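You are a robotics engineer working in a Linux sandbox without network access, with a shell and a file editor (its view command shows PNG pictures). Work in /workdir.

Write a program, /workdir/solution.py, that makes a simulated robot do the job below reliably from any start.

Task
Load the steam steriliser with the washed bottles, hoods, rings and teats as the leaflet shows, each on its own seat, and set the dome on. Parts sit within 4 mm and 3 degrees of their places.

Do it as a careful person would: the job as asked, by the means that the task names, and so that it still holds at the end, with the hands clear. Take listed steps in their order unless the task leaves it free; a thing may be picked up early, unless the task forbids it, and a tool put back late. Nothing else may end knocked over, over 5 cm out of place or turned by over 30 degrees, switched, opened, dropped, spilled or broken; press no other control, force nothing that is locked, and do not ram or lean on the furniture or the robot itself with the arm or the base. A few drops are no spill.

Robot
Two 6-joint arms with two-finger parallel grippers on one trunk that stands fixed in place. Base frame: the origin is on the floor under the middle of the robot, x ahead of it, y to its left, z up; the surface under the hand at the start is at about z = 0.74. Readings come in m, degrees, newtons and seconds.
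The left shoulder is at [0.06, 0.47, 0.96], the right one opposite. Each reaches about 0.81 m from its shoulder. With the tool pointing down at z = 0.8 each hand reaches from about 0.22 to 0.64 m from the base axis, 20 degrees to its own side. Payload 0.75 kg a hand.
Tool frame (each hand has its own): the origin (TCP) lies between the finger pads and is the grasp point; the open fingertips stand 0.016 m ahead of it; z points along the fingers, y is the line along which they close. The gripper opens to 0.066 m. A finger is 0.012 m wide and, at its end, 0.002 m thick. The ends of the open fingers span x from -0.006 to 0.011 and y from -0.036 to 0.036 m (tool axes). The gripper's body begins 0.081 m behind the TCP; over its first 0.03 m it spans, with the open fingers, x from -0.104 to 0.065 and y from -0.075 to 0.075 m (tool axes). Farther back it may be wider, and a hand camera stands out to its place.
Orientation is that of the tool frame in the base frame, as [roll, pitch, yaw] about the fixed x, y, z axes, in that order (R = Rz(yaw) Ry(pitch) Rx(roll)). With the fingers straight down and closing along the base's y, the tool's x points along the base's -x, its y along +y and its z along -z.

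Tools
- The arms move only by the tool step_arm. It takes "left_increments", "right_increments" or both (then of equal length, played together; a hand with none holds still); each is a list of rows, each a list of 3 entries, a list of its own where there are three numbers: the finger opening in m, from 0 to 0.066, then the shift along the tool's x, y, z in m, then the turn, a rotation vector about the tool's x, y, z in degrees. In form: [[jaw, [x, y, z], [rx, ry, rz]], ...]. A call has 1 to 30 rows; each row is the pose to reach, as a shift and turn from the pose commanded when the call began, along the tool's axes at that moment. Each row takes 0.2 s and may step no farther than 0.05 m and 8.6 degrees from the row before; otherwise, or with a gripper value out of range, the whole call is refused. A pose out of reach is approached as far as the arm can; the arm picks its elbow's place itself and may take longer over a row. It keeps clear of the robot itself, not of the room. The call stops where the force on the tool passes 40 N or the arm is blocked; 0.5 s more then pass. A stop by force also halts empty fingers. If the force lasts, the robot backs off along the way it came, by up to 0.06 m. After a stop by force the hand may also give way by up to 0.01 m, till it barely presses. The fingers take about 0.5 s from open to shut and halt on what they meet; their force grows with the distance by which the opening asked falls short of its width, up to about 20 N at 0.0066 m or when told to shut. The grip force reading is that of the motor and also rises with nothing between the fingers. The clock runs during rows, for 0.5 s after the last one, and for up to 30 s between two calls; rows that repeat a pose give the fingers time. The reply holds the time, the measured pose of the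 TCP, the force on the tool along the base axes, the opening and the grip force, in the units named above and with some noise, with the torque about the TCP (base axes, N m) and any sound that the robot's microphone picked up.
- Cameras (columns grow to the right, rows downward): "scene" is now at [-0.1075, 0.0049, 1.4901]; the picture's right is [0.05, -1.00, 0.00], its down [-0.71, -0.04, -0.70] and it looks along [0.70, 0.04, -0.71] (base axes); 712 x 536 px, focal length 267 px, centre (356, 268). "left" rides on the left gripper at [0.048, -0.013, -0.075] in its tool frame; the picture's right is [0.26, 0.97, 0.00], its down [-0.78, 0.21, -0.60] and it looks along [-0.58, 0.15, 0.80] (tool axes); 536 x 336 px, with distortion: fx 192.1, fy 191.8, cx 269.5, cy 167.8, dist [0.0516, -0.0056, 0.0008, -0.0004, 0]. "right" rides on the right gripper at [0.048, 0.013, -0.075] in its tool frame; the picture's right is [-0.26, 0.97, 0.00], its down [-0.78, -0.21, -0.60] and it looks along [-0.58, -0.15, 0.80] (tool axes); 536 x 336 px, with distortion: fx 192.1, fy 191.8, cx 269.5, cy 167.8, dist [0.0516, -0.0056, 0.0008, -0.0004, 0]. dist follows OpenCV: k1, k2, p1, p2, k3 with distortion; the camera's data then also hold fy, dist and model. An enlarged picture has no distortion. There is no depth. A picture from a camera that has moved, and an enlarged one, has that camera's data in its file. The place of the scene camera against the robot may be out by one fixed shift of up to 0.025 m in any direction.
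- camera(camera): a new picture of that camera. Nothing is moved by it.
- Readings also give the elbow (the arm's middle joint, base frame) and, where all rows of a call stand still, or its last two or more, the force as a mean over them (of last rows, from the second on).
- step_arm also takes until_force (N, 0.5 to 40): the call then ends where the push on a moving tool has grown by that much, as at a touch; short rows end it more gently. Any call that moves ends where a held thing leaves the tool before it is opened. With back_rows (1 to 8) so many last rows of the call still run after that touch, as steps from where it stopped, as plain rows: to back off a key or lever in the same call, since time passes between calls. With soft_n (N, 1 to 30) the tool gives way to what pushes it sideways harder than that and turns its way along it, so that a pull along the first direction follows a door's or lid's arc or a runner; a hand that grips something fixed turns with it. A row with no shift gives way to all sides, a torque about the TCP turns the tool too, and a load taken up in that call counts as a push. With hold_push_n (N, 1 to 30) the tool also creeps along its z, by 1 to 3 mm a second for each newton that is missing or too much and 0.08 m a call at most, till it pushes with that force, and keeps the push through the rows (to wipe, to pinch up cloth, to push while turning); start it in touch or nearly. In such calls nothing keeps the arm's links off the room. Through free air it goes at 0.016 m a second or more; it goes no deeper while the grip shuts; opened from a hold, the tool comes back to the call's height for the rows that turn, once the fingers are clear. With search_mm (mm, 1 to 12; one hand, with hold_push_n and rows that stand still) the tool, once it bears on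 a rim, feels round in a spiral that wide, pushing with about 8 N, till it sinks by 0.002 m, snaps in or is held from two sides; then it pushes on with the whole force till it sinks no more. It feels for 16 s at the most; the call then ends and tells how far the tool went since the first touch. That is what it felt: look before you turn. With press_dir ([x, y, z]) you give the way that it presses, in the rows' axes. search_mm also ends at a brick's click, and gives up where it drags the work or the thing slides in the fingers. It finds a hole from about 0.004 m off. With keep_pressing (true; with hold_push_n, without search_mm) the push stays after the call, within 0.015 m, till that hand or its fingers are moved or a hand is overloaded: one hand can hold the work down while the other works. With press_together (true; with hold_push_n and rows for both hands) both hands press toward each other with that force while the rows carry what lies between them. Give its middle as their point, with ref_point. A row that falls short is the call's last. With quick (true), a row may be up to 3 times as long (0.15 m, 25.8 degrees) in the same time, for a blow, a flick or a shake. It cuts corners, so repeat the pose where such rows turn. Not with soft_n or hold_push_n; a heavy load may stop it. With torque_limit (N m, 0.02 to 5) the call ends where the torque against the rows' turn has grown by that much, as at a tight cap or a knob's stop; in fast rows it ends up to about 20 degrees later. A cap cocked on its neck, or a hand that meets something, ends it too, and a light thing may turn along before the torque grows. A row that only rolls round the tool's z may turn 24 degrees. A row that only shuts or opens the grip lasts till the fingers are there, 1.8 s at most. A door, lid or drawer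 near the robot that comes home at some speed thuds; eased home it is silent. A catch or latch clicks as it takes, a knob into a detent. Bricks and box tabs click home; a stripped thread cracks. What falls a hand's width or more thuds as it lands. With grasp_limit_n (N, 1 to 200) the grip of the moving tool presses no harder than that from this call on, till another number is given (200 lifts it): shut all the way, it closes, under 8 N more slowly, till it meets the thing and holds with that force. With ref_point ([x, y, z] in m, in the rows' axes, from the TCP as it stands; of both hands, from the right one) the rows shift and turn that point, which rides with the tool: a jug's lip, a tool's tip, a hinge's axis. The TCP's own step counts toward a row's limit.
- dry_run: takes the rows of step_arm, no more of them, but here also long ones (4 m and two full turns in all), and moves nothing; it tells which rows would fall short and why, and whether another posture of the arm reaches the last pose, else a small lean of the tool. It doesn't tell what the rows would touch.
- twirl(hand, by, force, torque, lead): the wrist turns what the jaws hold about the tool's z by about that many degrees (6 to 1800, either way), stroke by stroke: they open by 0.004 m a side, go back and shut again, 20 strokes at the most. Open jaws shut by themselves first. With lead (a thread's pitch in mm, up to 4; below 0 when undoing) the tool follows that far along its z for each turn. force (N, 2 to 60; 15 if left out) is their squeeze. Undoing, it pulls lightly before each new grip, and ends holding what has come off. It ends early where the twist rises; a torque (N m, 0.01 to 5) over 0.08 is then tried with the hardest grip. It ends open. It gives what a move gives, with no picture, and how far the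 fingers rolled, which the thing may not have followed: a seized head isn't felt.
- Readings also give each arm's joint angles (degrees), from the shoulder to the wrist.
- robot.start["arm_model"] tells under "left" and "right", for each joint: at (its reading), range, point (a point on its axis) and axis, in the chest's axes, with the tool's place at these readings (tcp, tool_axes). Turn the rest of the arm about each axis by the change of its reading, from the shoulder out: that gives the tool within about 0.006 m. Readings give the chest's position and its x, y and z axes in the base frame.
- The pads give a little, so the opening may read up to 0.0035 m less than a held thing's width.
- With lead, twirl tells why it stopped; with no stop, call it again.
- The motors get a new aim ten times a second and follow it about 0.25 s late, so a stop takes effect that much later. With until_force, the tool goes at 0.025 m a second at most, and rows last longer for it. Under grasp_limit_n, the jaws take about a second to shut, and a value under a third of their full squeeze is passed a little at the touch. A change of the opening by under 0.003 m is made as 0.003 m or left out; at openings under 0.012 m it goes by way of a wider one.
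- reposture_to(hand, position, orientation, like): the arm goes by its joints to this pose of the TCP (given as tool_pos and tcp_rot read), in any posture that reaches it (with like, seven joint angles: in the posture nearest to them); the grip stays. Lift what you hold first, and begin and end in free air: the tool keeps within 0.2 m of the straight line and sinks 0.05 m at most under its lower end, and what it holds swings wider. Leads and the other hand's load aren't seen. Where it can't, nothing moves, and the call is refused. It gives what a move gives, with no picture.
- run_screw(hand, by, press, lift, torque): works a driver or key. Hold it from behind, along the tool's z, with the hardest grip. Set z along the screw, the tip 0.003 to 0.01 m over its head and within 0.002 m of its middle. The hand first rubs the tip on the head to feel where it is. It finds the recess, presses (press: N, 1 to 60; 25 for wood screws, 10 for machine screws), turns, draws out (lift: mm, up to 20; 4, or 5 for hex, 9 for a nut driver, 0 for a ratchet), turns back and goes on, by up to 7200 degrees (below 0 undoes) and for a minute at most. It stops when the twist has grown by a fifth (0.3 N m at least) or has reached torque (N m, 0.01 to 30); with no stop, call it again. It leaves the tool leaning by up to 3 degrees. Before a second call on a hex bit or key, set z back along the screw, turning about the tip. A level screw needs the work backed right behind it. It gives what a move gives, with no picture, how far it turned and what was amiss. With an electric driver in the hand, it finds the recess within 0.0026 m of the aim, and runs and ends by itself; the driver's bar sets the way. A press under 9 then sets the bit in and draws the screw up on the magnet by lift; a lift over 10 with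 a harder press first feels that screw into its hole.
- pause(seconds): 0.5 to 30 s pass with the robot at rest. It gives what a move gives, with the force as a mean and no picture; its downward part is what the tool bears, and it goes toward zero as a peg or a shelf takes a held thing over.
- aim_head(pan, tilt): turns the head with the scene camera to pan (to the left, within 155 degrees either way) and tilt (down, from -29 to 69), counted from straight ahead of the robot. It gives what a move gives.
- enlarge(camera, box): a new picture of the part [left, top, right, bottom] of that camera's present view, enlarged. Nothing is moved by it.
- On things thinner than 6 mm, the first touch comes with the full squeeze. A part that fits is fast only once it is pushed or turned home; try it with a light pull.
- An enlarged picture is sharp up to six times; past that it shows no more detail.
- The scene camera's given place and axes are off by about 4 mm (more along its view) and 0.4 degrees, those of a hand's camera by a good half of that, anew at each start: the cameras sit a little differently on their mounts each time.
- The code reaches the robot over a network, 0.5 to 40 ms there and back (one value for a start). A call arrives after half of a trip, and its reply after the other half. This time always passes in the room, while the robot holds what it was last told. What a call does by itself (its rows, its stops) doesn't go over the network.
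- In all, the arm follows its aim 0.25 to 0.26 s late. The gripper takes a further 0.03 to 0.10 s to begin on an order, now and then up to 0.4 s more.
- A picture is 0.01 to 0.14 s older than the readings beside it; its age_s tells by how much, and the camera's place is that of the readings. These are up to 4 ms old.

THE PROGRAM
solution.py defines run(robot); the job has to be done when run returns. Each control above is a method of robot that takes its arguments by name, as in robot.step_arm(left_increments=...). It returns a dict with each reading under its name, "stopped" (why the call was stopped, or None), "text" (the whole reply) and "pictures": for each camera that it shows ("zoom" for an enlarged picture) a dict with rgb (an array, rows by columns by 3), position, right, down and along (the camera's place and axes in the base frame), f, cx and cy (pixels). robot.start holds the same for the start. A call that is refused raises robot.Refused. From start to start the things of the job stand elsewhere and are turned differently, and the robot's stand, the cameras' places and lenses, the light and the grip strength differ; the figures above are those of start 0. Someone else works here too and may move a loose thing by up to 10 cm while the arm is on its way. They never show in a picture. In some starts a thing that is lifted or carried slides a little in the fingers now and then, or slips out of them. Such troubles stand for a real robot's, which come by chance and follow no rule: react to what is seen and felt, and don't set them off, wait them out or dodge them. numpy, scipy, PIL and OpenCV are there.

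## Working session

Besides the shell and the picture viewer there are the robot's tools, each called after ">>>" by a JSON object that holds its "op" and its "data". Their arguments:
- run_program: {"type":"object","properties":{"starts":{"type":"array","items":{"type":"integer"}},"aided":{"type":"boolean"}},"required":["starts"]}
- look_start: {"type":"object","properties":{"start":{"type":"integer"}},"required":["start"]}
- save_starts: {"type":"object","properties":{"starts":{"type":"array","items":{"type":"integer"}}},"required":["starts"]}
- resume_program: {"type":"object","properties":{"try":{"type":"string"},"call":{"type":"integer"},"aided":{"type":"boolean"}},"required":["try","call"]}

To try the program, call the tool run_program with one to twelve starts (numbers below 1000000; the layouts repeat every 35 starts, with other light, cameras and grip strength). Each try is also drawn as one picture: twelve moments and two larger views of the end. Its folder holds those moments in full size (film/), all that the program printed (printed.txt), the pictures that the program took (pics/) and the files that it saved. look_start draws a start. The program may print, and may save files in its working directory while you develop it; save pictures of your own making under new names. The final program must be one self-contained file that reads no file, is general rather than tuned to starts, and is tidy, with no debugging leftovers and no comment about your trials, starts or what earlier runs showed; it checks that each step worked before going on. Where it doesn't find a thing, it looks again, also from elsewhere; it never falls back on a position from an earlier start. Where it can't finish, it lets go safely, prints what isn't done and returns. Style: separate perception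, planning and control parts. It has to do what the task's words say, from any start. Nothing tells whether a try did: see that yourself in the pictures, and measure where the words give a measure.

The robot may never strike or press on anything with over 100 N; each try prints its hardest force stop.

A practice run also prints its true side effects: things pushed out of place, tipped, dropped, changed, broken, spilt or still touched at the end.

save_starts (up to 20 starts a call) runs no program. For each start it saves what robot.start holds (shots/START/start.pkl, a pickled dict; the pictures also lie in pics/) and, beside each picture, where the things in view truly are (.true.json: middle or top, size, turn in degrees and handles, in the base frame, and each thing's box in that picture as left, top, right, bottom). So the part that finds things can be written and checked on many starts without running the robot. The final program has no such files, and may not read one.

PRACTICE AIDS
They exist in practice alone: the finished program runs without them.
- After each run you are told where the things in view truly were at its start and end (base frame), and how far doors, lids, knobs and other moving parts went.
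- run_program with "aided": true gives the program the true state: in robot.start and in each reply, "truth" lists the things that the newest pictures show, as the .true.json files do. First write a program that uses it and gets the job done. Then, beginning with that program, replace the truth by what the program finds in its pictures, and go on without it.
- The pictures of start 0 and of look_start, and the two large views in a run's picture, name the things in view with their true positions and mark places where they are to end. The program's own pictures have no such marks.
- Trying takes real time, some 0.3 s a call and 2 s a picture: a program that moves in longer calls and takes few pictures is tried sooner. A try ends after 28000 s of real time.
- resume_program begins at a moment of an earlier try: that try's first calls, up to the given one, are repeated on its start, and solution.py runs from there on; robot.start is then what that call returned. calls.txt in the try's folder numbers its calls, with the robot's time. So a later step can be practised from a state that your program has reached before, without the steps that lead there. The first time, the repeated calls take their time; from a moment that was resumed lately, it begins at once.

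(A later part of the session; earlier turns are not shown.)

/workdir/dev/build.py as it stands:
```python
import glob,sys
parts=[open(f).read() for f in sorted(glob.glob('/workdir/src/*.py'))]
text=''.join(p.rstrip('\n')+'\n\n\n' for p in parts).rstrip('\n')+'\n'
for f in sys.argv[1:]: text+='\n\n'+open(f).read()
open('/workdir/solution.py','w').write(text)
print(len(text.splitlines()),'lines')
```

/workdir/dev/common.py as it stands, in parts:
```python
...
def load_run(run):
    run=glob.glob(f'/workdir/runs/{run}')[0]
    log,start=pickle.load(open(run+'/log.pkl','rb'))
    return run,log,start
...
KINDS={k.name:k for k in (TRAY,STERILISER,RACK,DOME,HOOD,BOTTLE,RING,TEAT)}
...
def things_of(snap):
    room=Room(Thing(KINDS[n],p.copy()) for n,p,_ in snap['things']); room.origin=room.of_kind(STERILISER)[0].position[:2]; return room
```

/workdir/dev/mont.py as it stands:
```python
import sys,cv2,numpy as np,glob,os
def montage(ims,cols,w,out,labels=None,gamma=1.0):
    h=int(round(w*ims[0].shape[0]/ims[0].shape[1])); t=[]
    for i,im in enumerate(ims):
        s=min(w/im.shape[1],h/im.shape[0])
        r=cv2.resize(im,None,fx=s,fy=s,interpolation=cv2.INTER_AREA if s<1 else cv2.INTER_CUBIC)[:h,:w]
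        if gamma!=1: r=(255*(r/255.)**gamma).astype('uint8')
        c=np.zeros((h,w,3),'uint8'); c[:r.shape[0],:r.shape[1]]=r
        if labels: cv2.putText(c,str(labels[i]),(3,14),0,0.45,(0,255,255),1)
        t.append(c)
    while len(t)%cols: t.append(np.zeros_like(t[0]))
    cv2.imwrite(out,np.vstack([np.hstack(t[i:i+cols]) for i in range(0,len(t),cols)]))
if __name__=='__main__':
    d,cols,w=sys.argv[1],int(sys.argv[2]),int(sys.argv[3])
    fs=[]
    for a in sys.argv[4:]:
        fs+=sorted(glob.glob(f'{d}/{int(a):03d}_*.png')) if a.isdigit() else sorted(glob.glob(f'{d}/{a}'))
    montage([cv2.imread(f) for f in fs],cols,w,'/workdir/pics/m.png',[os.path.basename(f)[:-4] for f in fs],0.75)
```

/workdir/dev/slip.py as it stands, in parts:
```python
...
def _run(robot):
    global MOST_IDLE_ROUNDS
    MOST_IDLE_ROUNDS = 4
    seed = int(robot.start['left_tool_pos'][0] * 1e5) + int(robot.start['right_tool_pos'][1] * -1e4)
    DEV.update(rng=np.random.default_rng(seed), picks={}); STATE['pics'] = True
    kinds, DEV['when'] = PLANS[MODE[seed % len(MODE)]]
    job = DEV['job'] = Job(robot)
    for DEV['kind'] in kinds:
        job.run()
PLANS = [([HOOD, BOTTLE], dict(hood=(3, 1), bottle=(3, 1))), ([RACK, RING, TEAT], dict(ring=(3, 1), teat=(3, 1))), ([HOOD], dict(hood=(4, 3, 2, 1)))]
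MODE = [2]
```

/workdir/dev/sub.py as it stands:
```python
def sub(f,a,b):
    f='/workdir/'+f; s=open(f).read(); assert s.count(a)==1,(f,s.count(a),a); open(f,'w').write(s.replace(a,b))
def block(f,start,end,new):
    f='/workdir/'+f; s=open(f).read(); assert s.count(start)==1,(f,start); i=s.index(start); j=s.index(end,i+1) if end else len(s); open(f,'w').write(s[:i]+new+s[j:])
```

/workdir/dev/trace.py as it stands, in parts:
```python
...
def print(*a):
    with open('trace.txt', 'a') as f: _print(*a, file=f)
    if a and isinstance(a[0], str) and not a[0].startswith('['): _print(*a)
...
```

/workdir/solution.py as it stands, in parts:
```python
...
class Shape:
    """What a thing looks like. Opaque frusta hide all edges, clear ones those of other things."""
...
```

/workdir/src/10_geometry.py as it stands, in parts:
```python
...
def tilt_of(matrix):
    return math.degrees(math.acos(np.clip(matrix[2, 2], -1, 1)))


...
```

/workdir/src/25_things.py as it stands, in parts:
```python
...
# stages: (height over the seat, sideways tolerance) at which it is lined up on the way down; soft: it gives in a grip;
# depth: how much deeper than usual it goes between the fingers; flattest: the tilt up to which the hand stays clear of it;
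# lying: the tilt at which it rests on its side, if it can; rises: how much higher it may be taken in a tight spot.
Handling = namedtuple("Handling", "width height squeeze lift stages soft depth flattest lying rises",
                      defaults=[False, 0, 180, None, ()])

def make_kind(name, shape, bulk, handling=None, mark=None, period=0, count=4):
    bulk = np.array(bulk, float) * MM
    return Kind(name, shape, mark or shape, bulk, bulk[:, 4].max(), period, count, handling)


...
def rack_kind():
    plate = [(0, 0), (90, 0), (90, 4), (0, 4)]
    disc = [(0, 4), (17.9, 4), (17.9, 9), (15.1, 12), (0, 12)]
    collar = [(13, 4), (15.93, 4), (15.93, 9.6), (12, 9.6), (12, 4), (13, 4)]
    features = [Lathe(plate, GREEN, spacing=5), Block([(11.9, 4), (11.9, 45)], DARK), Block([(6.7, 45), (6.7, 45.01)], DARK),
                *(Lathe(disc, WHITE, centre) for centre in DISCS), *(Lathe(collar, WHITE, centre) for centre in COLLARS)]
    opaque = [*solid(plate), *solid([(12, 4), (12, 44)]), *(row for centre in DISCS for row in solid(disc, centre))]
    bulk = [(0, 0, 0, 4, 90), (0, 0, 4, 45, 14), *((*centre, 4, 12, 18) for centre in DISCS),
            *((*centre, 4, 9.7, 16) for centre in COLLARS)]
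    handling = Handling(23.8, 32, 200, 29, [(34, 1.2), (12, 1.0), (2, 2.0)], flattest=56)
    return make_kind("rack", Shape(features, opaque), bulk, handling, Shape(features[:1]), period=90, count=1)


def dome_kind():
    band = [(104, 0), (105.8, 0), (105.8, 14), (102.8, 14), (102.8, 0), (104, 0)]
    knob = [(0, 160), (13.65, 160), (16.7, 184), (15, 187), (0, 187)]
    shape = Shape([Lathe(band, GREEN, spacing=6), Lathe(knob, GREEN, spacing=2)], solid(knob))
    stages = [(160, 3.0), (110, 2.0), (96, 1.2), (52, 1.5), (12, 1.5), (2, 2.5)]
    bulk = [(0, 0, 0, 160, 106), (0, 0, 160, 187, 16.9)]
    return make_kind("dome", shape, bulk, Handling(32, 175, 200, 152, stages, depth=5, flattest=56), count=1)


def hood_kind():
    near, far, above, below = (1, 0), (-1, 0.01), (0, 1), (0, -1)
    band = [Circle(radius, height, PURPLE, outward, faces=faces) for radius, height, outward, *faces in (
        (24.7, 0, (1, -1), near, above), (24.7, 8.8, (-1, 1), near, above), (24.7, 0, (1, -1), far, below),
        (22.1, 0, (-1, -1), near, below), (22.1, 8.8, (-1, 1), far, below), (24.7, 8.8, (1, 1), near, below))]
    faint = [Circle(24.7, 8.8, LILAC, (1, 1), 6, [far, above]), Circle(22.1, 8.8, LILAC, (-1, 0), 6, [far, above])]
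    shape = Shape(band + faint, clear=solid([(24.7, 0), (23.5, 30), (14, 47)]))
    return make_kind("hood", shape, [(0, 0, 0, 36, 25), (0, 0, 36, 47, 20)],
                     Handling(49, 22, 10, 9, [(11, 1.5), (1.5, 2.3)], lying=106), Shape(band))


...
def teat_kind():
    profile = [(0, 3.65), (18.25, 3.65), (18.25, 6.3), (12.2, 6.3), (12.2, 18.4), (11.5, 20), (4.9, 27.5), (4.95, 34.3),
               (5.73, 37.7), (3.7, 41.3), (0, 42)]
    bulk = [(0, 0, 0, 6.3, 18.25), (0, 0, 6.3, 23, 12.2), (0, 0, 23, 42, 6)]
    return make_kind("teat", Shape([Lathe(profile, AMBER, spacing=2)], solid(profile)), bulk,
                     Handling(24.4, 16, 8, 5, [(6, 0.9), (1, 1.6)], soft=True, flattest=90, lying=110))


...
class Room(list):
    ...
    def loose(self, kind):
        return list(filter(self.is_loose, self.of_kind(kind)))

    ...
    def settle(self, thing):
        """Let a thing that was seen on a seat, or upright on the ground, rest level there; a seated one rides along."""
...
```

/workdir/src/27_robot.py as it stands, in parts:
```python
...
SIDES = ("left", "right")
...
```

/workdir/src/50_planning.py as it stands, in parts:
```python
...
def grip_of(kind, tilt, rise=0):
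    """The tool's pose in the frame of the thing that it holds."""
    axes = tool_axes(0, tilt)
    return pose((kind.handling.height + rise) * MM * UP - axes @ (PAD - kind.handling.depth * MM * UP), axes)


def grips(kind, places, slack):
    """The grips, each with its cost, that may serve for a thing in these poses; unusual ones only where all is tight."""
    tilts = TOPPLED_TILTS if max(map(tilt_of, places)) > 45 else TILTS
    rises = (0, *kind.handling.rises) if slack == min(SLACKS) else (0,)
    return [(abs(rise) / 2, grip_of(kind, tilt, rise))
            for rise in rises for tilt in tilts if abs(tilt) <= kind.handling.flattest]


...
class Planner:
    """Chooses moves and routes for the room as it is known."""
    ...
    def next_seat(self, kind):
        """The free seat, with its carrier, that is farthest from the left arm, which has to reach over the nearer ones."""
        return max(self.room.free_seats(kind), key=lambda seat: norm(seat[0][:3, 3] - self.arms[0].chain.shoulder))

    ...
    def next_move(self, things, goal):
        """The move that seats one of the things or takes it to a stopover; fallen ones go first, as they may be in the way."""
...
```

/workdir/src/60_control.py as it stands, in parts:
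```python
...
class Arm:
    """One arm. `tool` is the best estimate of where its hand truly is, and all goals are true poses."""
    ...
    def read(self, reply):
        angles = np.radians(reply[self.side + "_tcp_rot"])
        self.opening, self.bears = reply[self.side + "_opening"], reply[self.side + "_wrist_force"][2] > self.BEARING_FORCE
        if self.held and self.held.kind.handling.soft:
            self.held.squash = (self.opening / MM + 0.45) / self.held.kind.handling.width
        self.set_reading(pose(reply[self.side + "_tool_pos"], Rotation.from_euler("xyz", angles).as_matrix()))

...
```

```bash
cd /workdir && cat dev/o2.py | head -12 | cut -c1-260; cat > dev/o16.py <<'E'
exec(open('/workdir/dev/common.py').read())
run,log,start=load_run(sys.argv[1]); n=int(sys.argv[2])
class R: pass
R.start=start
snap=[e[3] for e in log if e[0]=='state' and e[1]==n and e[2]=='plan'][0]; room=things_of(snap)
for t in sorted(room,key=lambda t:t.kind.count): room.settle(t)
arms=[Arm(R,s) for s in SIDES]; P=Planner(arms,room); kind=KINDS[sys.argv[3]]
for i in range(6):
    if not room.loose(kind): break
    t0=time.time(); m=P.next_move(room.loose(kind),P.next_seat(kind)[0])
    if m is None: print('none'); break
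    print(m.thing.kind.name,m.arm.side,'grip %.0f'%(180-tilt_of(m.grip)),m.start[:3,3],'%.0f'%tilt_of(m.start),'->',m.goal[:3,3],'%.0f'%tilt_of(m.goal),'%.0fs'%(time.time()-t0))
    m.thing.local=m.goal; room.settle(m.thing)
E
python3 dev/o16.py 045_start129 150 hood
```

```text
# why no plan, for a logged 'plan' state
exec(open('/workdir/dev/common.py').read())
def load_plan(name,n):
    run,log,start=load_run(name)
    class R: pass
    R.start=start
    snap=[e[3] for e in log if e[0]=='state' and e[1]==n and e[2]=='plan'][0]
    room=things_of(snap); arms=[Arm(R,s) for s in SIDES]
    for t in sorted(room,key=lambda t:t.kind.count): room.settle(t)
    return room,arms,Planner(arms,room)
if __name__=='__main__':
  for a in sys.argv[1:]:
bottle left grip 10 [0.5069 0.3493 0.744 ] 0 -> [0.4245 0.4707 0.744 ] 0 3s
bottle left grip 10 [0.5074 0.4242 0.744 ] 0 -> [0.4245 0.5607 0.744 ] 0 2s
hood left grip 105 [0.4459 0.3913 0.7719] 102 -> [0.4395 0.4067 0.7775] 106 12s
hood left grip 50 [0.4395 0.4067 0.7775] 106 -> [0.4395 0.3807 0.744 ] 0 8s
hood left grip 30 [0.4395 0.3807 0.744 ] 0 -> [0.3181 0.1553 0.8002] 0 2s
```

```bash
cd /workdir && cp -r src old/src_ctx13c && sed -i 's/MOST_IDLE_ROUNDS = 4/MOST_IDLE_ROUNDS = 8/; s/dict(hood=(4, 3, 2, 1))/dict(hood=(3, 1))/' dev/slip.py && python3 dev/build.py dev/hooks.py dev/trace.py dev/slip.py
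```

```text
2189 lines
```

>>> {"op": "run_program", "data": {"starts": [140,141,143,144]}}

```text
start 140: the program ran to its end; ended at 310 s after 204 calls; force stops 0; side effects: none; picture: runs/046_start140/film.png
truly, at the start (base frame, m): steam steriliser middle [0.476, 0.05, 0.832], turned -90.0 degrees; purple washed hood middle [0.512, 0.467, 0.767], turned -86.0 degrees; purple washed ring middle [0.438, 0.462, 0.754], turned -86.0 degrees; purple washed bottle middle [0.599, 0.399, 0.79], turned 94.0 degrees; amber teat middle [0.37, 0.457, 0.765], turned -86.0 degrees; purple washed hood middle [0.517, 0.393, 0.767], turned -86.0 degrees; purple washed ring middle [0.443, 0.388, 0.754], turned -86.0 degrees; amber teat middle [0.375, 0.384, 0.765], turned -86.0 degrees; purple washed bottle middle [0.594, 0.473, 0.79], turned 94.0 degrees; purple washed bottle middle [0.604, 0.325, 0.79], turned 94.0 degrees; purple washed hood middle [0.522, 0.32, 0.767], turned -86.0 degrees; purple washed ring middle [0.448, 0.314, 0.754], turned -86.0 degrees; upper rack middle [0.396, -0.185, 0.762], turned -90.0 degrees; amber teat middle [0.38, 0.31, 0.765], turned -86.0 degrees; purple washed bottle middle [0.609, 0.251, 0.79], turned 94.0 degrees; purple washed hood middle [0.527, 0.246, 0.767], turned -86.0 degrees
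truly, at the end (base frame, m): steam steriliser middle [0.476, 0.05, 0.832], turned -90.0 degrees; purple washed hood middle [0.477, -0.021, 0.823], turned -7.0 degrees; purple washed ring middle [0.438, 0.462, 0.754], turned -86.0 degrees; purple washed bottle middle [0.599, 0.399, 0.79], turned 94.0 degrees; amber teat middle [0.37, 0.457, 0.765], turned -86.0 degrees; purple washed hood middle [0.547, 0.05, 0.823], turned -134.0 degrees; purple washed ring middle [0.443, 0.388, 0.754], turned -86.0 degrees; amber teat middle [0.375, 0.384, 0.765], turned -86.0 degrees; purple washed bottle middle [0.594, 0.473, 0.79], turned 94.0 degrees; purple washed bottle middle [0.604, 0.325, 0.79], turned 94.0 degrees; purple washed hood middle [0.405, 0.05, 0.823], turned -36.0 degrees; purple washed ring middle [0.448, 0.314, 0.754], turned -86.0 degrees; upper rack middle [0.396, -0.185, 0.762], turned -90.0 degrees; amber teat middle [0.38, 0.31, 0.765], turned -86.0 degrees; purple washed bottle middle [0.609, 0.251, 0.79], turned 94.0 degrees; purple washed hood middle [0.477, 0.121, 0.823], turned -158.0 degrees
Setback: the left arm was stopped: stopped in row 6 (left hand): the held thing left the tool; the commanded pose is now the measured one.
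Setback: the hood is not seen in the hand.
Setback: the hood is not where it was.
The steriliser is loaded and its dome is on.
NOTE 56 stopped in row 6 (left hand): the held thing left the tool; the commanded pose is now the measured one []
END [204 310s] real 341

start 141: the program ran to its end; ended at 736 s after 461 calls; force stops 0; side effects: none; picture: runs/046_start141/film.png
truly, at the start (base frame, m): steam steriliser middle [0.426, 0.1, 0.832], turned -90.0 degrees; purple washed hood middle [0.461, 0.516, 0.767], turned -90.0 degrees; purple washed ring middle [0.387, 0.516, 0.754], turned -90.0 degrees; purple washed bottle middle [0.543, 0.442, 0.79], turned 90.0 degrees; amber teat middle [0.319, 0.516, 0.765], turned -90.0 degrees; purple washed hood middle [0.461, 0.442, 0.767], turned -90.0 degrees; purple washed ring middle [0.387, 0.442, 0.754], turned -90.0 degrees; amber teat middle [0.319, 0.442, 0.765], turned -90.0 degrees; purple washed bottle middle [0.543, 0.516, 0.79], turned 90.0 degrees; purple washed bottle middle [0.543, 0.368, 0.79], turned 90.0 degrees; purple washed hood middle [0.461, 0.368, 0.767], turned -90.0 degrees; purple washed ring middle [0.387, 0.368, 0.754], turned -90.0 degrees; upper rack middle [0.346, -0.135, 0.762], turned -90.0 degrees; amber teat middle [0.319, 0.368, 0.765], turned -90.0 degrees; purple washed bottle middle [0.543, 0.294, 0.79], turned 90.0 degrees; purple washed hood middle [0.461, 0.294, 0.767], turned -90.0 degrees
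truly, at the end (base frame, m): steam steriliser middle [0.426, 0.1, 0.832], turned -90.0 degrees; purple washed hood middle [0.427, 0.029, 0.823], turned -5.0 degrees; purple washed ring middle [0.387, 0.516, 0.754], turned -90.0 degrees; purple washed bottle middle [0.543, 0.442, 0.79], turned 90.0 degrees; amber teat middle [0.319, 0.516, 0.765], turned -90.0 degrees; purple washed hood middle [0.478, 0.357, 0.766], turned 133.0 degrees; purple washed ring middle [0.387, 0.442, 0.754], turned -90.0 degrees; amber teat middle [0.319, 0.442, 0.765], turned -90.0 degrees; purple washed bottle middle [0.543, 0.516, 0.79], turned 90.0 degrees; purple washed bottle middle [0.543, 0.368, 0.79], turned 90.0 degrees; purple washed hood middle [0.497, 0.1, 0.823], turned -159.0 degrees; purple washed ring middle [0.387, 0.368, 0.754], turned -90.0 degrees; upper rack middle [0.346, -0.135, 0.762], turned -90.0 degrees; amber teat middle [0.319, 0.368, 0.765], turned -90.0 degrees; purple washed bottle middle [0.459, 0.415, 0.79], turned 130.0 degrees; purple washed hood middle [0.355, 0.1, 0.823], turned -143.0 degrees
Setback: the hood is not seen in the hand.
Setback: the hood is not seen in the hand.
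Setback: the hood is not seen in the hand.
Setback: the hood is not seen in the hand.
Setback: the hood is not seen in the hand.
Setback: the hood is not seen in the hand.
Setback: the hood is not seen in the hand.
Setback: the hood is not seen in the hand.
Setback: the hood is not seen in the hand.
Setback: the hood is not seen in the hand.
Setback: the left arm was stopped: stopped in row 9 (left hand): the held thing left the tool; the commanded pose is now the measured one.
Not done: 1 x hood
NOTE 459 stopped in row 9 (left hand): the held thing left the tool; the commanded pose is now the measured one []
END [461 736s] real 822

start 143: the program ran to its end; ended at 624 s after 368 calls; force stops 0; side effects: none; picture: runs/046_start143/film.png
truly, at the start (base frame, m): steam steriliser middle [0.376, 0.1, 0.832], turned -90.0 degrees; purple washed hood middle [0.418, 0.511, 0.767], turned -90.0 degrees; purple washed ring middle [0.344, 0.511, 0.754], turned -90.0 degrees; purple washed bottle middle [0.5, 0.437, 0.79], turned 90.0 degrees; amber teat middle [0.276, 0.511, 0.765], turned -90.0 degrees; purple washed hood middle [0.418, 0.437, 0.767], turned -90.0 degrees; purple washed ring middle [0.344, 0.437, 0.754], turned -90.0 degrees; amber teat middle [0.276, 0.437, 0.765], turned -90.0 degrees; purple washed bottle middle [0.5, 0.511, 0.79], turned 90.0 degrees; purple washed bottle middle [0.5, 0.363, 0.79], turned 90.0 degrees; purple washed hood middle [0.418, 0.363, 0.767], turned -90.0 degrees; purple washed ring middle [0.344, 0.363, 0.754], turned -90.0 degrees; upper rack middle [0.286, -0.151, 0.762], turned -89.0 degrees; amber teat middle [0.276, 0.363, 0.765], turned -90.0 degrees; purple washed bottle middle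 [0.5, 0.289, 0.79], turned 90.0 degrees; purple washed hood middle [0.418, 0.289, 0.767], turned -90.0 degrees
truly, at the end (base frame, m): steam steriliser middle [0.376, 0.1, 0.832], turned -90.0 degrees; purple washed hood middle [0.375, 0.029, 0.823], turned 21.0 degrees; purple washed ring middle [0.344, 0.511, 0.754], turned -90.0 degrees; purple washed bottle middle [0.5, 0.437, 0.79], turned 90.0 degrees; amber teat middle [0.276, 0.511, 0.765], turned -90.0 degrees; purple washed hood middle [0.377, 0.172, 0.823], turned 77.0 degrees; purple washed ring middle [0.344, 0.437, 0.754], turned -90.0 degrees; amber teat middle [0.276, 0.437, 0.765], turned -90.0 degrees; purple washed bottle middle [0.5, 0.511, 0.79], turned 90.0 degrees; purple washed bottle middle [0.501, 0.364, 0.79], turned 90.0 degrees; purple washed hood middle [0.447, 0.1, 0.823], turned 150.0 degrees; purple washed ring middle [0.344, 0.363, 0.754], turned -90.0 degrees; upper rack middle [0.286, -0.151, 0.762], turned -89.0 degrees; amber teat middle [0.276, 0.363, 0.765], turned -90.0 degrees; purple washed bottle middle [0.501, 0.289, 0.79], turned 88.0 degrees; purple washed hood middle [0.304, 0.099, 0.823], turned -144.0 degrees
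Setback: the hood is not seen in the hand.
Setback: a loose thing is not seen where it was, and may be in the way.
Setback: the hood is not seen in the hand.
Setback: the hood is not seen to sit where it was put.
Setback: the hood is not seen to sit where it was put.
Setback: the hood is not seen in the hand.
Setback: the hood is not seen in the hand.
The steriliser is loaded and its dome is on.
END [368 623s] real 731

start 144: the program ran to its end; ended at 327 s after 125 calls; force stops 0; side effects: none; picture: runs/046_start144/film.png
truly, at the start (base frame, m): steam steriliser middle [0.476, 0.05, 0.832], turned -90.0 degrees; purple washed hood middle [0.51, 0.467, 0.767], turned -88.0 degrees; purple washed ring middle [0.436, 0.464, 0.754], turned -88.0 degrees; purple washed bottle middle [0.595, 0.395, 0.79], turned 92.0 degrees; amber teat middle [0.368, 0.462, 0.765], turned -88.0 degrees; purple washed hood middle [0.513, 0.393, 0.767], turned -88.0 degrees; purple washed ring middle [0.439, 0.39, 0.754], turned -88.0 degrees; amber teat middle [0.371, 0.388, 0.765], turned -88.0 degrees; purple washed bottle middle [0.592, 0.469, 0.79], turned 92.0 degrees; purple washed bottle middle [0.597, 0.321, 0.79], turned 92.0 degrees; purple washed hood middle [0.515, 0.319, 0.767], turned -88.0 degrees; purple washed ring middle [0.441, 0.316, 0.754], turned -88.0 degrees; upper rack middle [0.396, -0.185, 0.762], turned -90.0 degrees; amber teat middle [0.373, 0.314, 0.765], turned -88.0 degrees; purple washed bottle middle [0.6, 0.247, 0.79], turned 92.0 degrees; purple washed hood middle [0.518, 0.245, 0.767], turned -88.0 degrees
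truly, at the end (base frame, m): steam steriliser middle [0.476, 0.05, 0.832], turned -90.0 degrees; purple washed hood middle [0.549, 0.05, 0.823], turned -95.0 degrees; purple washed ring middle [0.436, 0.464, 0.754], turned -88.0 degrees; purple washed bottle middle [0.595, 0.395, 0.79], turned 92.0 degrees; amber teat middle [0.368, 0.462, 0.765], turned -88.0 degrees; purple washed hood middle [0.497, 0.023, 0.822], turned -15.0 degrees; purple washed ring middle [0.439, 0.39, 0.754], turned -88.0 degrees; amber teat middle [0.371, 0.388, 0.765], turned -88.0 degrees; purple washed bottle middle [0.592, 0.469, 0.79], turned 92.0 degrees; purple washed bottle middle [0.597, 0.321, 0.79], turned 92.0 degrees; purple washed hood middle [0.515, 0.319, 0.767], turned -88.0 degrees; purple washed ring middle [0.441, 0.316, 0.754], turned -88.0 degrees; upper rack middle [0.396, -0.185, 0.762], turned -90.0 degrees; amber teat middle [0.373, 0.314, 0.765], turned -88.0 degrees; purple washed bottle middle [0.6, 0.247, 0.79], turned 92.0 degrees; purple washed hood middle [0.518, 0.245, 0.767], turned -88.0 degrees
Setback: the hood is not seen in the hand.
Setback: there is no way to bring a hood to its seat.
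Setback: there is no way to bring a hood to its seat.
Setback: there is no way to bring a hood to its seat.
Setback: there is no way to bring a hood to its seat.
Setback: there is no way to bring a hood to its seat.
Setback: there is no way to bring a hood to its seat.
Setback: there is no way to bring a hood to its seat.
Setback: there is no way to bring a hood to its seat.
Not done: 3 x hood
END [125 190s] real 482
```

```bash
cd /workdir && for d in runs/046_start141 runs/046_start144 runs/046_start143; do echo "== $d"; grep -E "LET FALL|BORNE|SETBACK|PICK|inhand hood False" $d/trace.txt | cut -c1-175 | awk 'NR>2' | head -24; done
```

```text
== runs/046_start141
[55 102s] LET FALL hood u 0.31 [0.4685 0.3358 0.8524]
[62 115s] SETBACK the hood is not seen in the hand
[77 143s] BORNE hood ('(0.485 0.316 0.780)', 'tilt 124')
[77 143s] PICK hood left tilt 20 yaws -50 -120 (0.456 0.357 0.744) -> (0.494 0.086 0.800)
[108 186s] PICK hood left tilt 10 yaws 35 -20 (0.454 0.276 0.744) -> (0.351 0.086 0.800)
[136 228s] PICK bottle left tilt 10 yaws -55 -15 (0.541 0.279 0.744) -> (0.458 0.401 0.744)
[163 263s] PICK hood left tilt 90 yaws 108 63 (0.485 0.316 0.780) -> (0.476 0.329 0.777)
[178 307s] LET FALL hood u 0.93 [0.4757 0.3304 0.8848]
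[185 317s] SETBACK the hood is not seen in the hand
[199 344s] BORNE hood ('(0.473 0.337 0.773)', 'tilt 106')
[199 344s] PICK hood left tilt 59 yaws -148 80 (0.473 0.337 0.773) -> (0.423 0.157 0.800)
[224 382s]   inhand hood False  sup 0.25 chi 0.6 (0.4 -0.1 0.2 0.0 0.5 0.0) sup 0.26 chi 0.4 (-0.1 0.2 1.3 -0.0 3.2 -0.1) n 36 sq 1.000
[224 382s] SETBACK the hood is not seen in the hand
[238 402s] PICK hood left tilt 59 yaws -145 80 (0.474 0.338 0.775) -> (0.423 0.157 0.800)
[268 446s]   inhand hood False  sup 0.18 chi 0.2 (-0.2 -0.1 -0.0 0.0 -0.1 0.1) sup 0.24 chi 0.2 (-0.6 -0.0 0.9 -0.1 0.9 -0.2) n 34 sq 1.000
[268 446s] SETBACK the hood is not seen in the hand
[282 466s] PICK hood left tilt 59 yaws -142 80 (0.474 0.341 0.775) -> (0.423 0.157 0.800)
[307 504s]   inhand hood False  sup 0.08 chi 0.9 (0.4 0.6 0.1 -0.2 0.3 -0.4) sup 0.29 chi 0.5 (0.8 0.5 -0.9 -0.4 2.4 -0.7) n 36 sq 1.000
[307 504s] SETBACK the hood is not seen in the hand
[321 524s] PICK hood left tilt 59 yaws -140 80 (0.475 0.341 0.774) -> (0.423 0.157 0.800)
[335 546s]   inhand hood False  sup 0.36 chi 0.8 (0.4 0.5 0.3 -0.1 0.2 -0.2) sup 0.44 chi 0.5 (0.6 0.8 0.0 -0.6 0.3 -1.0) n 36 sq 1.000
[335 546s] SETBACK the hood is not seen in the hand
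[348 561s] PICK hood left tilt 59 yaws -138 80 (0.475 0.342 0.775) -> (0.423 0.157 0.800)
[369 594s]   inhand hood False  sup 0.29 chi 0.7 (0.3 -0.3 -0.1 0.1 0.3 0.1) sup 0.25 chi 0.4 (0.9 -0.3 -1.0 -0.0 1.1 0.1) n 34 sq 1.000
== runs/046_start144
[58 106s] LET FALL hood u 1.14 [ 0.4882 -0.0192  0.9431]
[65 115s] SETBACK the hood is not seen in the hand
[78 144s] BORNE hood ('(0.496 0.001 0.829)', 'tilt 105')
[82 179s] SETBACK there is no way to bring a hood to its seat
[89 190s] SETBACK there is no way to bring a hood to its seat
[95 190s] SETBACK there is no way to bring a hood to its seat
[101 190s] SETBACK there is no way to bring a hood to its seat
[107 190s] SETBACK there is no way to bring a hood to its seat
[113 190s] SETBACK there is no way to bring a hood to its seat
[119 190s] SETBACK there is no way to bring a hood to its seat
[125 190s] SETBACK there is no way to bring a hood to its seat
== runs/046_start143
[60 107s] LET FALL hood u 0.48 [0.4398 0.296  0.8623]
[67 120s] SETBACK the hood is not seen in the hand
[78 130s] PICK hood left tilt 10 yaws -40 -160 (0.426 0.364 0.744) -> (0.456 0.101 0.800)
[104 172s] PICK hood left tilt 20 yaws 55 0 (0.420 0.287 0.744) -> (0.313 0.100 0.800)
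[135 219s] PICK hood left tilt 44 yaws 10 -85 (0.471 0.333 0.744) -> (0.384 0.172 0.800)
[137 225s] SETBACK a loose thing is not seen where it was, and may be in the way
[146 230s] PICK hood left tilt 44 yaws 10 -85 (0.471 0.332 0.744) -> (0.384 0.172 0.800)
[161 260s] LET FALL hood u 1.29 [0.3815 0.1765 0.9343]
[168 270s] SETBACK the hood is not seen in the hand
[184 307s] BORNE hood ('(0.377 0.205 0.834)', 'tilt 101')
[184 307s] PICK hood left tilt 120 yaws 111 -46 (0.377 0.205 0.834) -> (0.434 0.375 0.777)
[211 375s] SETBACK the hood is not seen to sit where it was put
[220 380s] PICK hood left tilt 90 yaws 137 134 (0.440 0.374 0.773) -> (0.434 0.375 0.777)
[245 436s] SETBACK the hood is not seen to sit where it was put
[254 441s] PICK hood left tilt 59 yaws 135 80 (0.434 0.374 0.773) -> (0.384 0.172 0.800)
[278 481s]   inhand hood False  sup 0.33 chi 2.2 (1.5 -0.1 0.9 -0.0 1.2 -0.0) sup 0.33 chi 0.4 (1.4 -0.1 1.2 -0.1 2.6 -0.2) n 36 sq 1.000
[278 481s] SETBACK the hood is not seen in the hand
[292 506s] PICK hood left tilt 59 yaws 137 80 (0.432 0.371 0.775) -> (0.384 0.172 0.800)
[318 548s]   inhand hood False  sup 0.36 chi 0.9 (0.6 -0.2 0.3 0.0 0.6 0.1) sup 0.36 chi 0.2 (0.6 -0.2 0.3 0.1 1.2 0.2) n 36 sq 1.000
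[318 548s] SETBACK the hood is not seen in the hand
[333 574s] PICK hood left tilt 59 yaws 138 80 (0.433 0.373 0.773) -> (0.384 0.172 0.800)
```

```bash
cd /workdir && python3 - <<'E'
import sys,cv2; sys.path.insert(0,'dev')
from mont import montage
R='runs/046_start'
L=['141/v224','141/v307','141/v335','143/v278','144/b078','143/v211']
import os
L=[l if os.path.exists(R+l+'.jpg') else l[:5]+'%03d'%(int(l[5:])-1) for l in L]
montage([cv2.imread(R+l+'.jpg') for l in L],3,660,'pics/m.png',L)
E
```

```text
(no output)
```

View /workdir/pics/m.png

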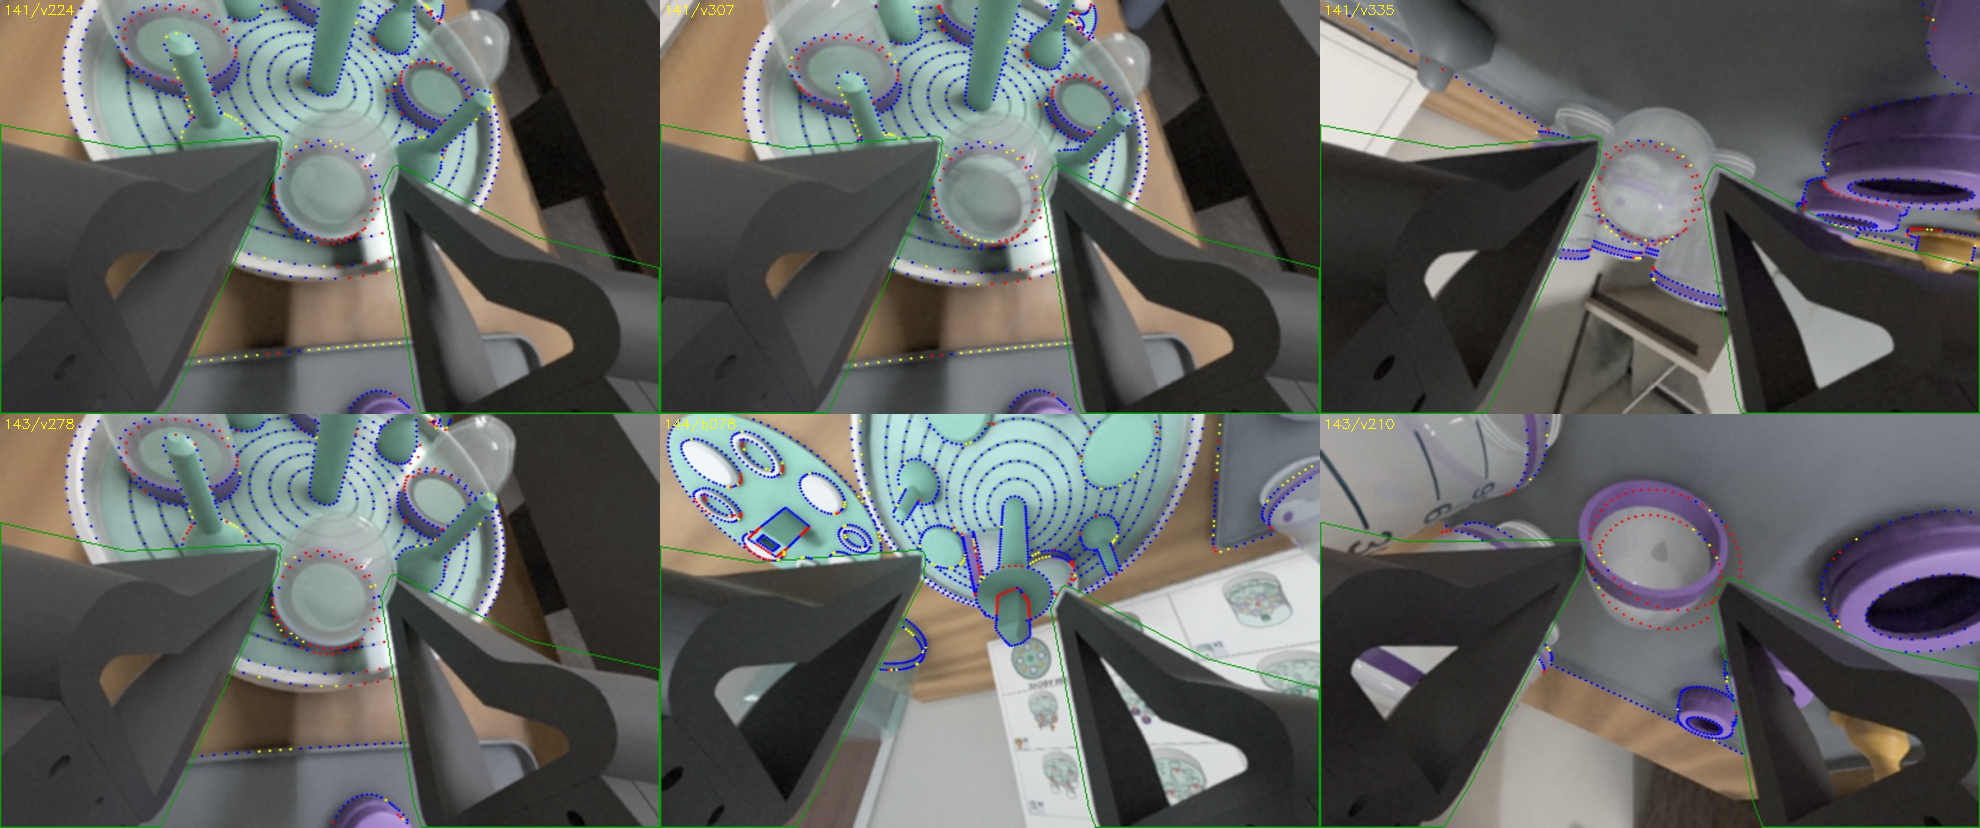

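```bash
cd /workdir && cat > /tmp/e7.py <<'E'
exec(open('/workdir/dev/sub.py').read())
sub('src/25_things.py','''# depth: how much deeper than usual it goes between the fingers; flattest: the tilt up to which the hand stays clear of it;
''','''# depth: how much deeper than usual it goes between the fingers; tilts: those at which the hand clears it and sees it;
''')
sub('src/25_things.py','''soft depth flattest lying rises",
                      defaults=[False, 0, 180, None, ()])''','''soft depth tilts lying rises",
                      defaults=[False, 0, range(-180, 180), None, ()])''')
sub('src/25_things.py','(2, 2.0)], flattest=56)','(2, 2.0)], tilts=range(57))')
sub('src/25_things.py','depth=5, flattest=56)','depth=5, tilts=range(57))')
sub('src/25_things.py','soft=True, flattest=90,','soft=True, tilts=range(-90, 91),')
sub('src/25_things.py','''    return make_kind("hood", shape, [(0, 0, 0, 36, 25), (0, 0, 36, 47, 20)],
                     Handling(49, 22, 10, 9, [(11, 1.5), (1.5, 2.3)], lying=106), Shape(band))
''','''    handling = Handling(49, 22, 10, 9, [(11, 1.5), (1.5, 2.3)], tilts=[*range(-180, -60), *range(180)], lying=106)
    return make_kind("hood", shape, [(0, 0, 0, 36, 25), (0, 0, 36, 47, 20)], handling, Shape(band))
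''')
sub('src/50_planning.py','''    return [(abs(rise) / 2, grip_of(kind, tilt, rise))
            for rise in rises for tilt in tilts if abs(tilt) <= kind.handling.flattest]
''','''    return [(abs(rise) / 2, grip_of(kind, tilt, rise)) for rise in rises for tilt in tilts if tilt in kind.handling.tilts]
''')
E
python3 /tmp/e7.py; grep -n flattest src/*.py; python3 dev/o16.py 046_start141 199 hood; python3 dev/build.py dev/hooks.py dev/trace.py; cp -r src old/src_ctx13d; awk 'length>128' solution.py | head -3 | cut -c1-80
```

```text
hood left grip 90 [0.4726 0.3367 0.7733] 106 -> [0.4577 0.4498 0.7775] 106 20s
hood left grip 59 [0.4577 0.4498 0.7775] 106 -> [0.4226 0.1572 0.8002] 0 0s
2139 lines
            LOG.append(('call', s.n, name, kw, {k: (v if k != 'pictures' else {c
        c, _ = cv2.findContours(picture.covered, cv2.RETR_LIST, cv2.CHAIN_APPROX
NAMES = {'steriliser': 'steriliser', 'rack': 'rack', 'hood': 'hood', 'bottle': '
```

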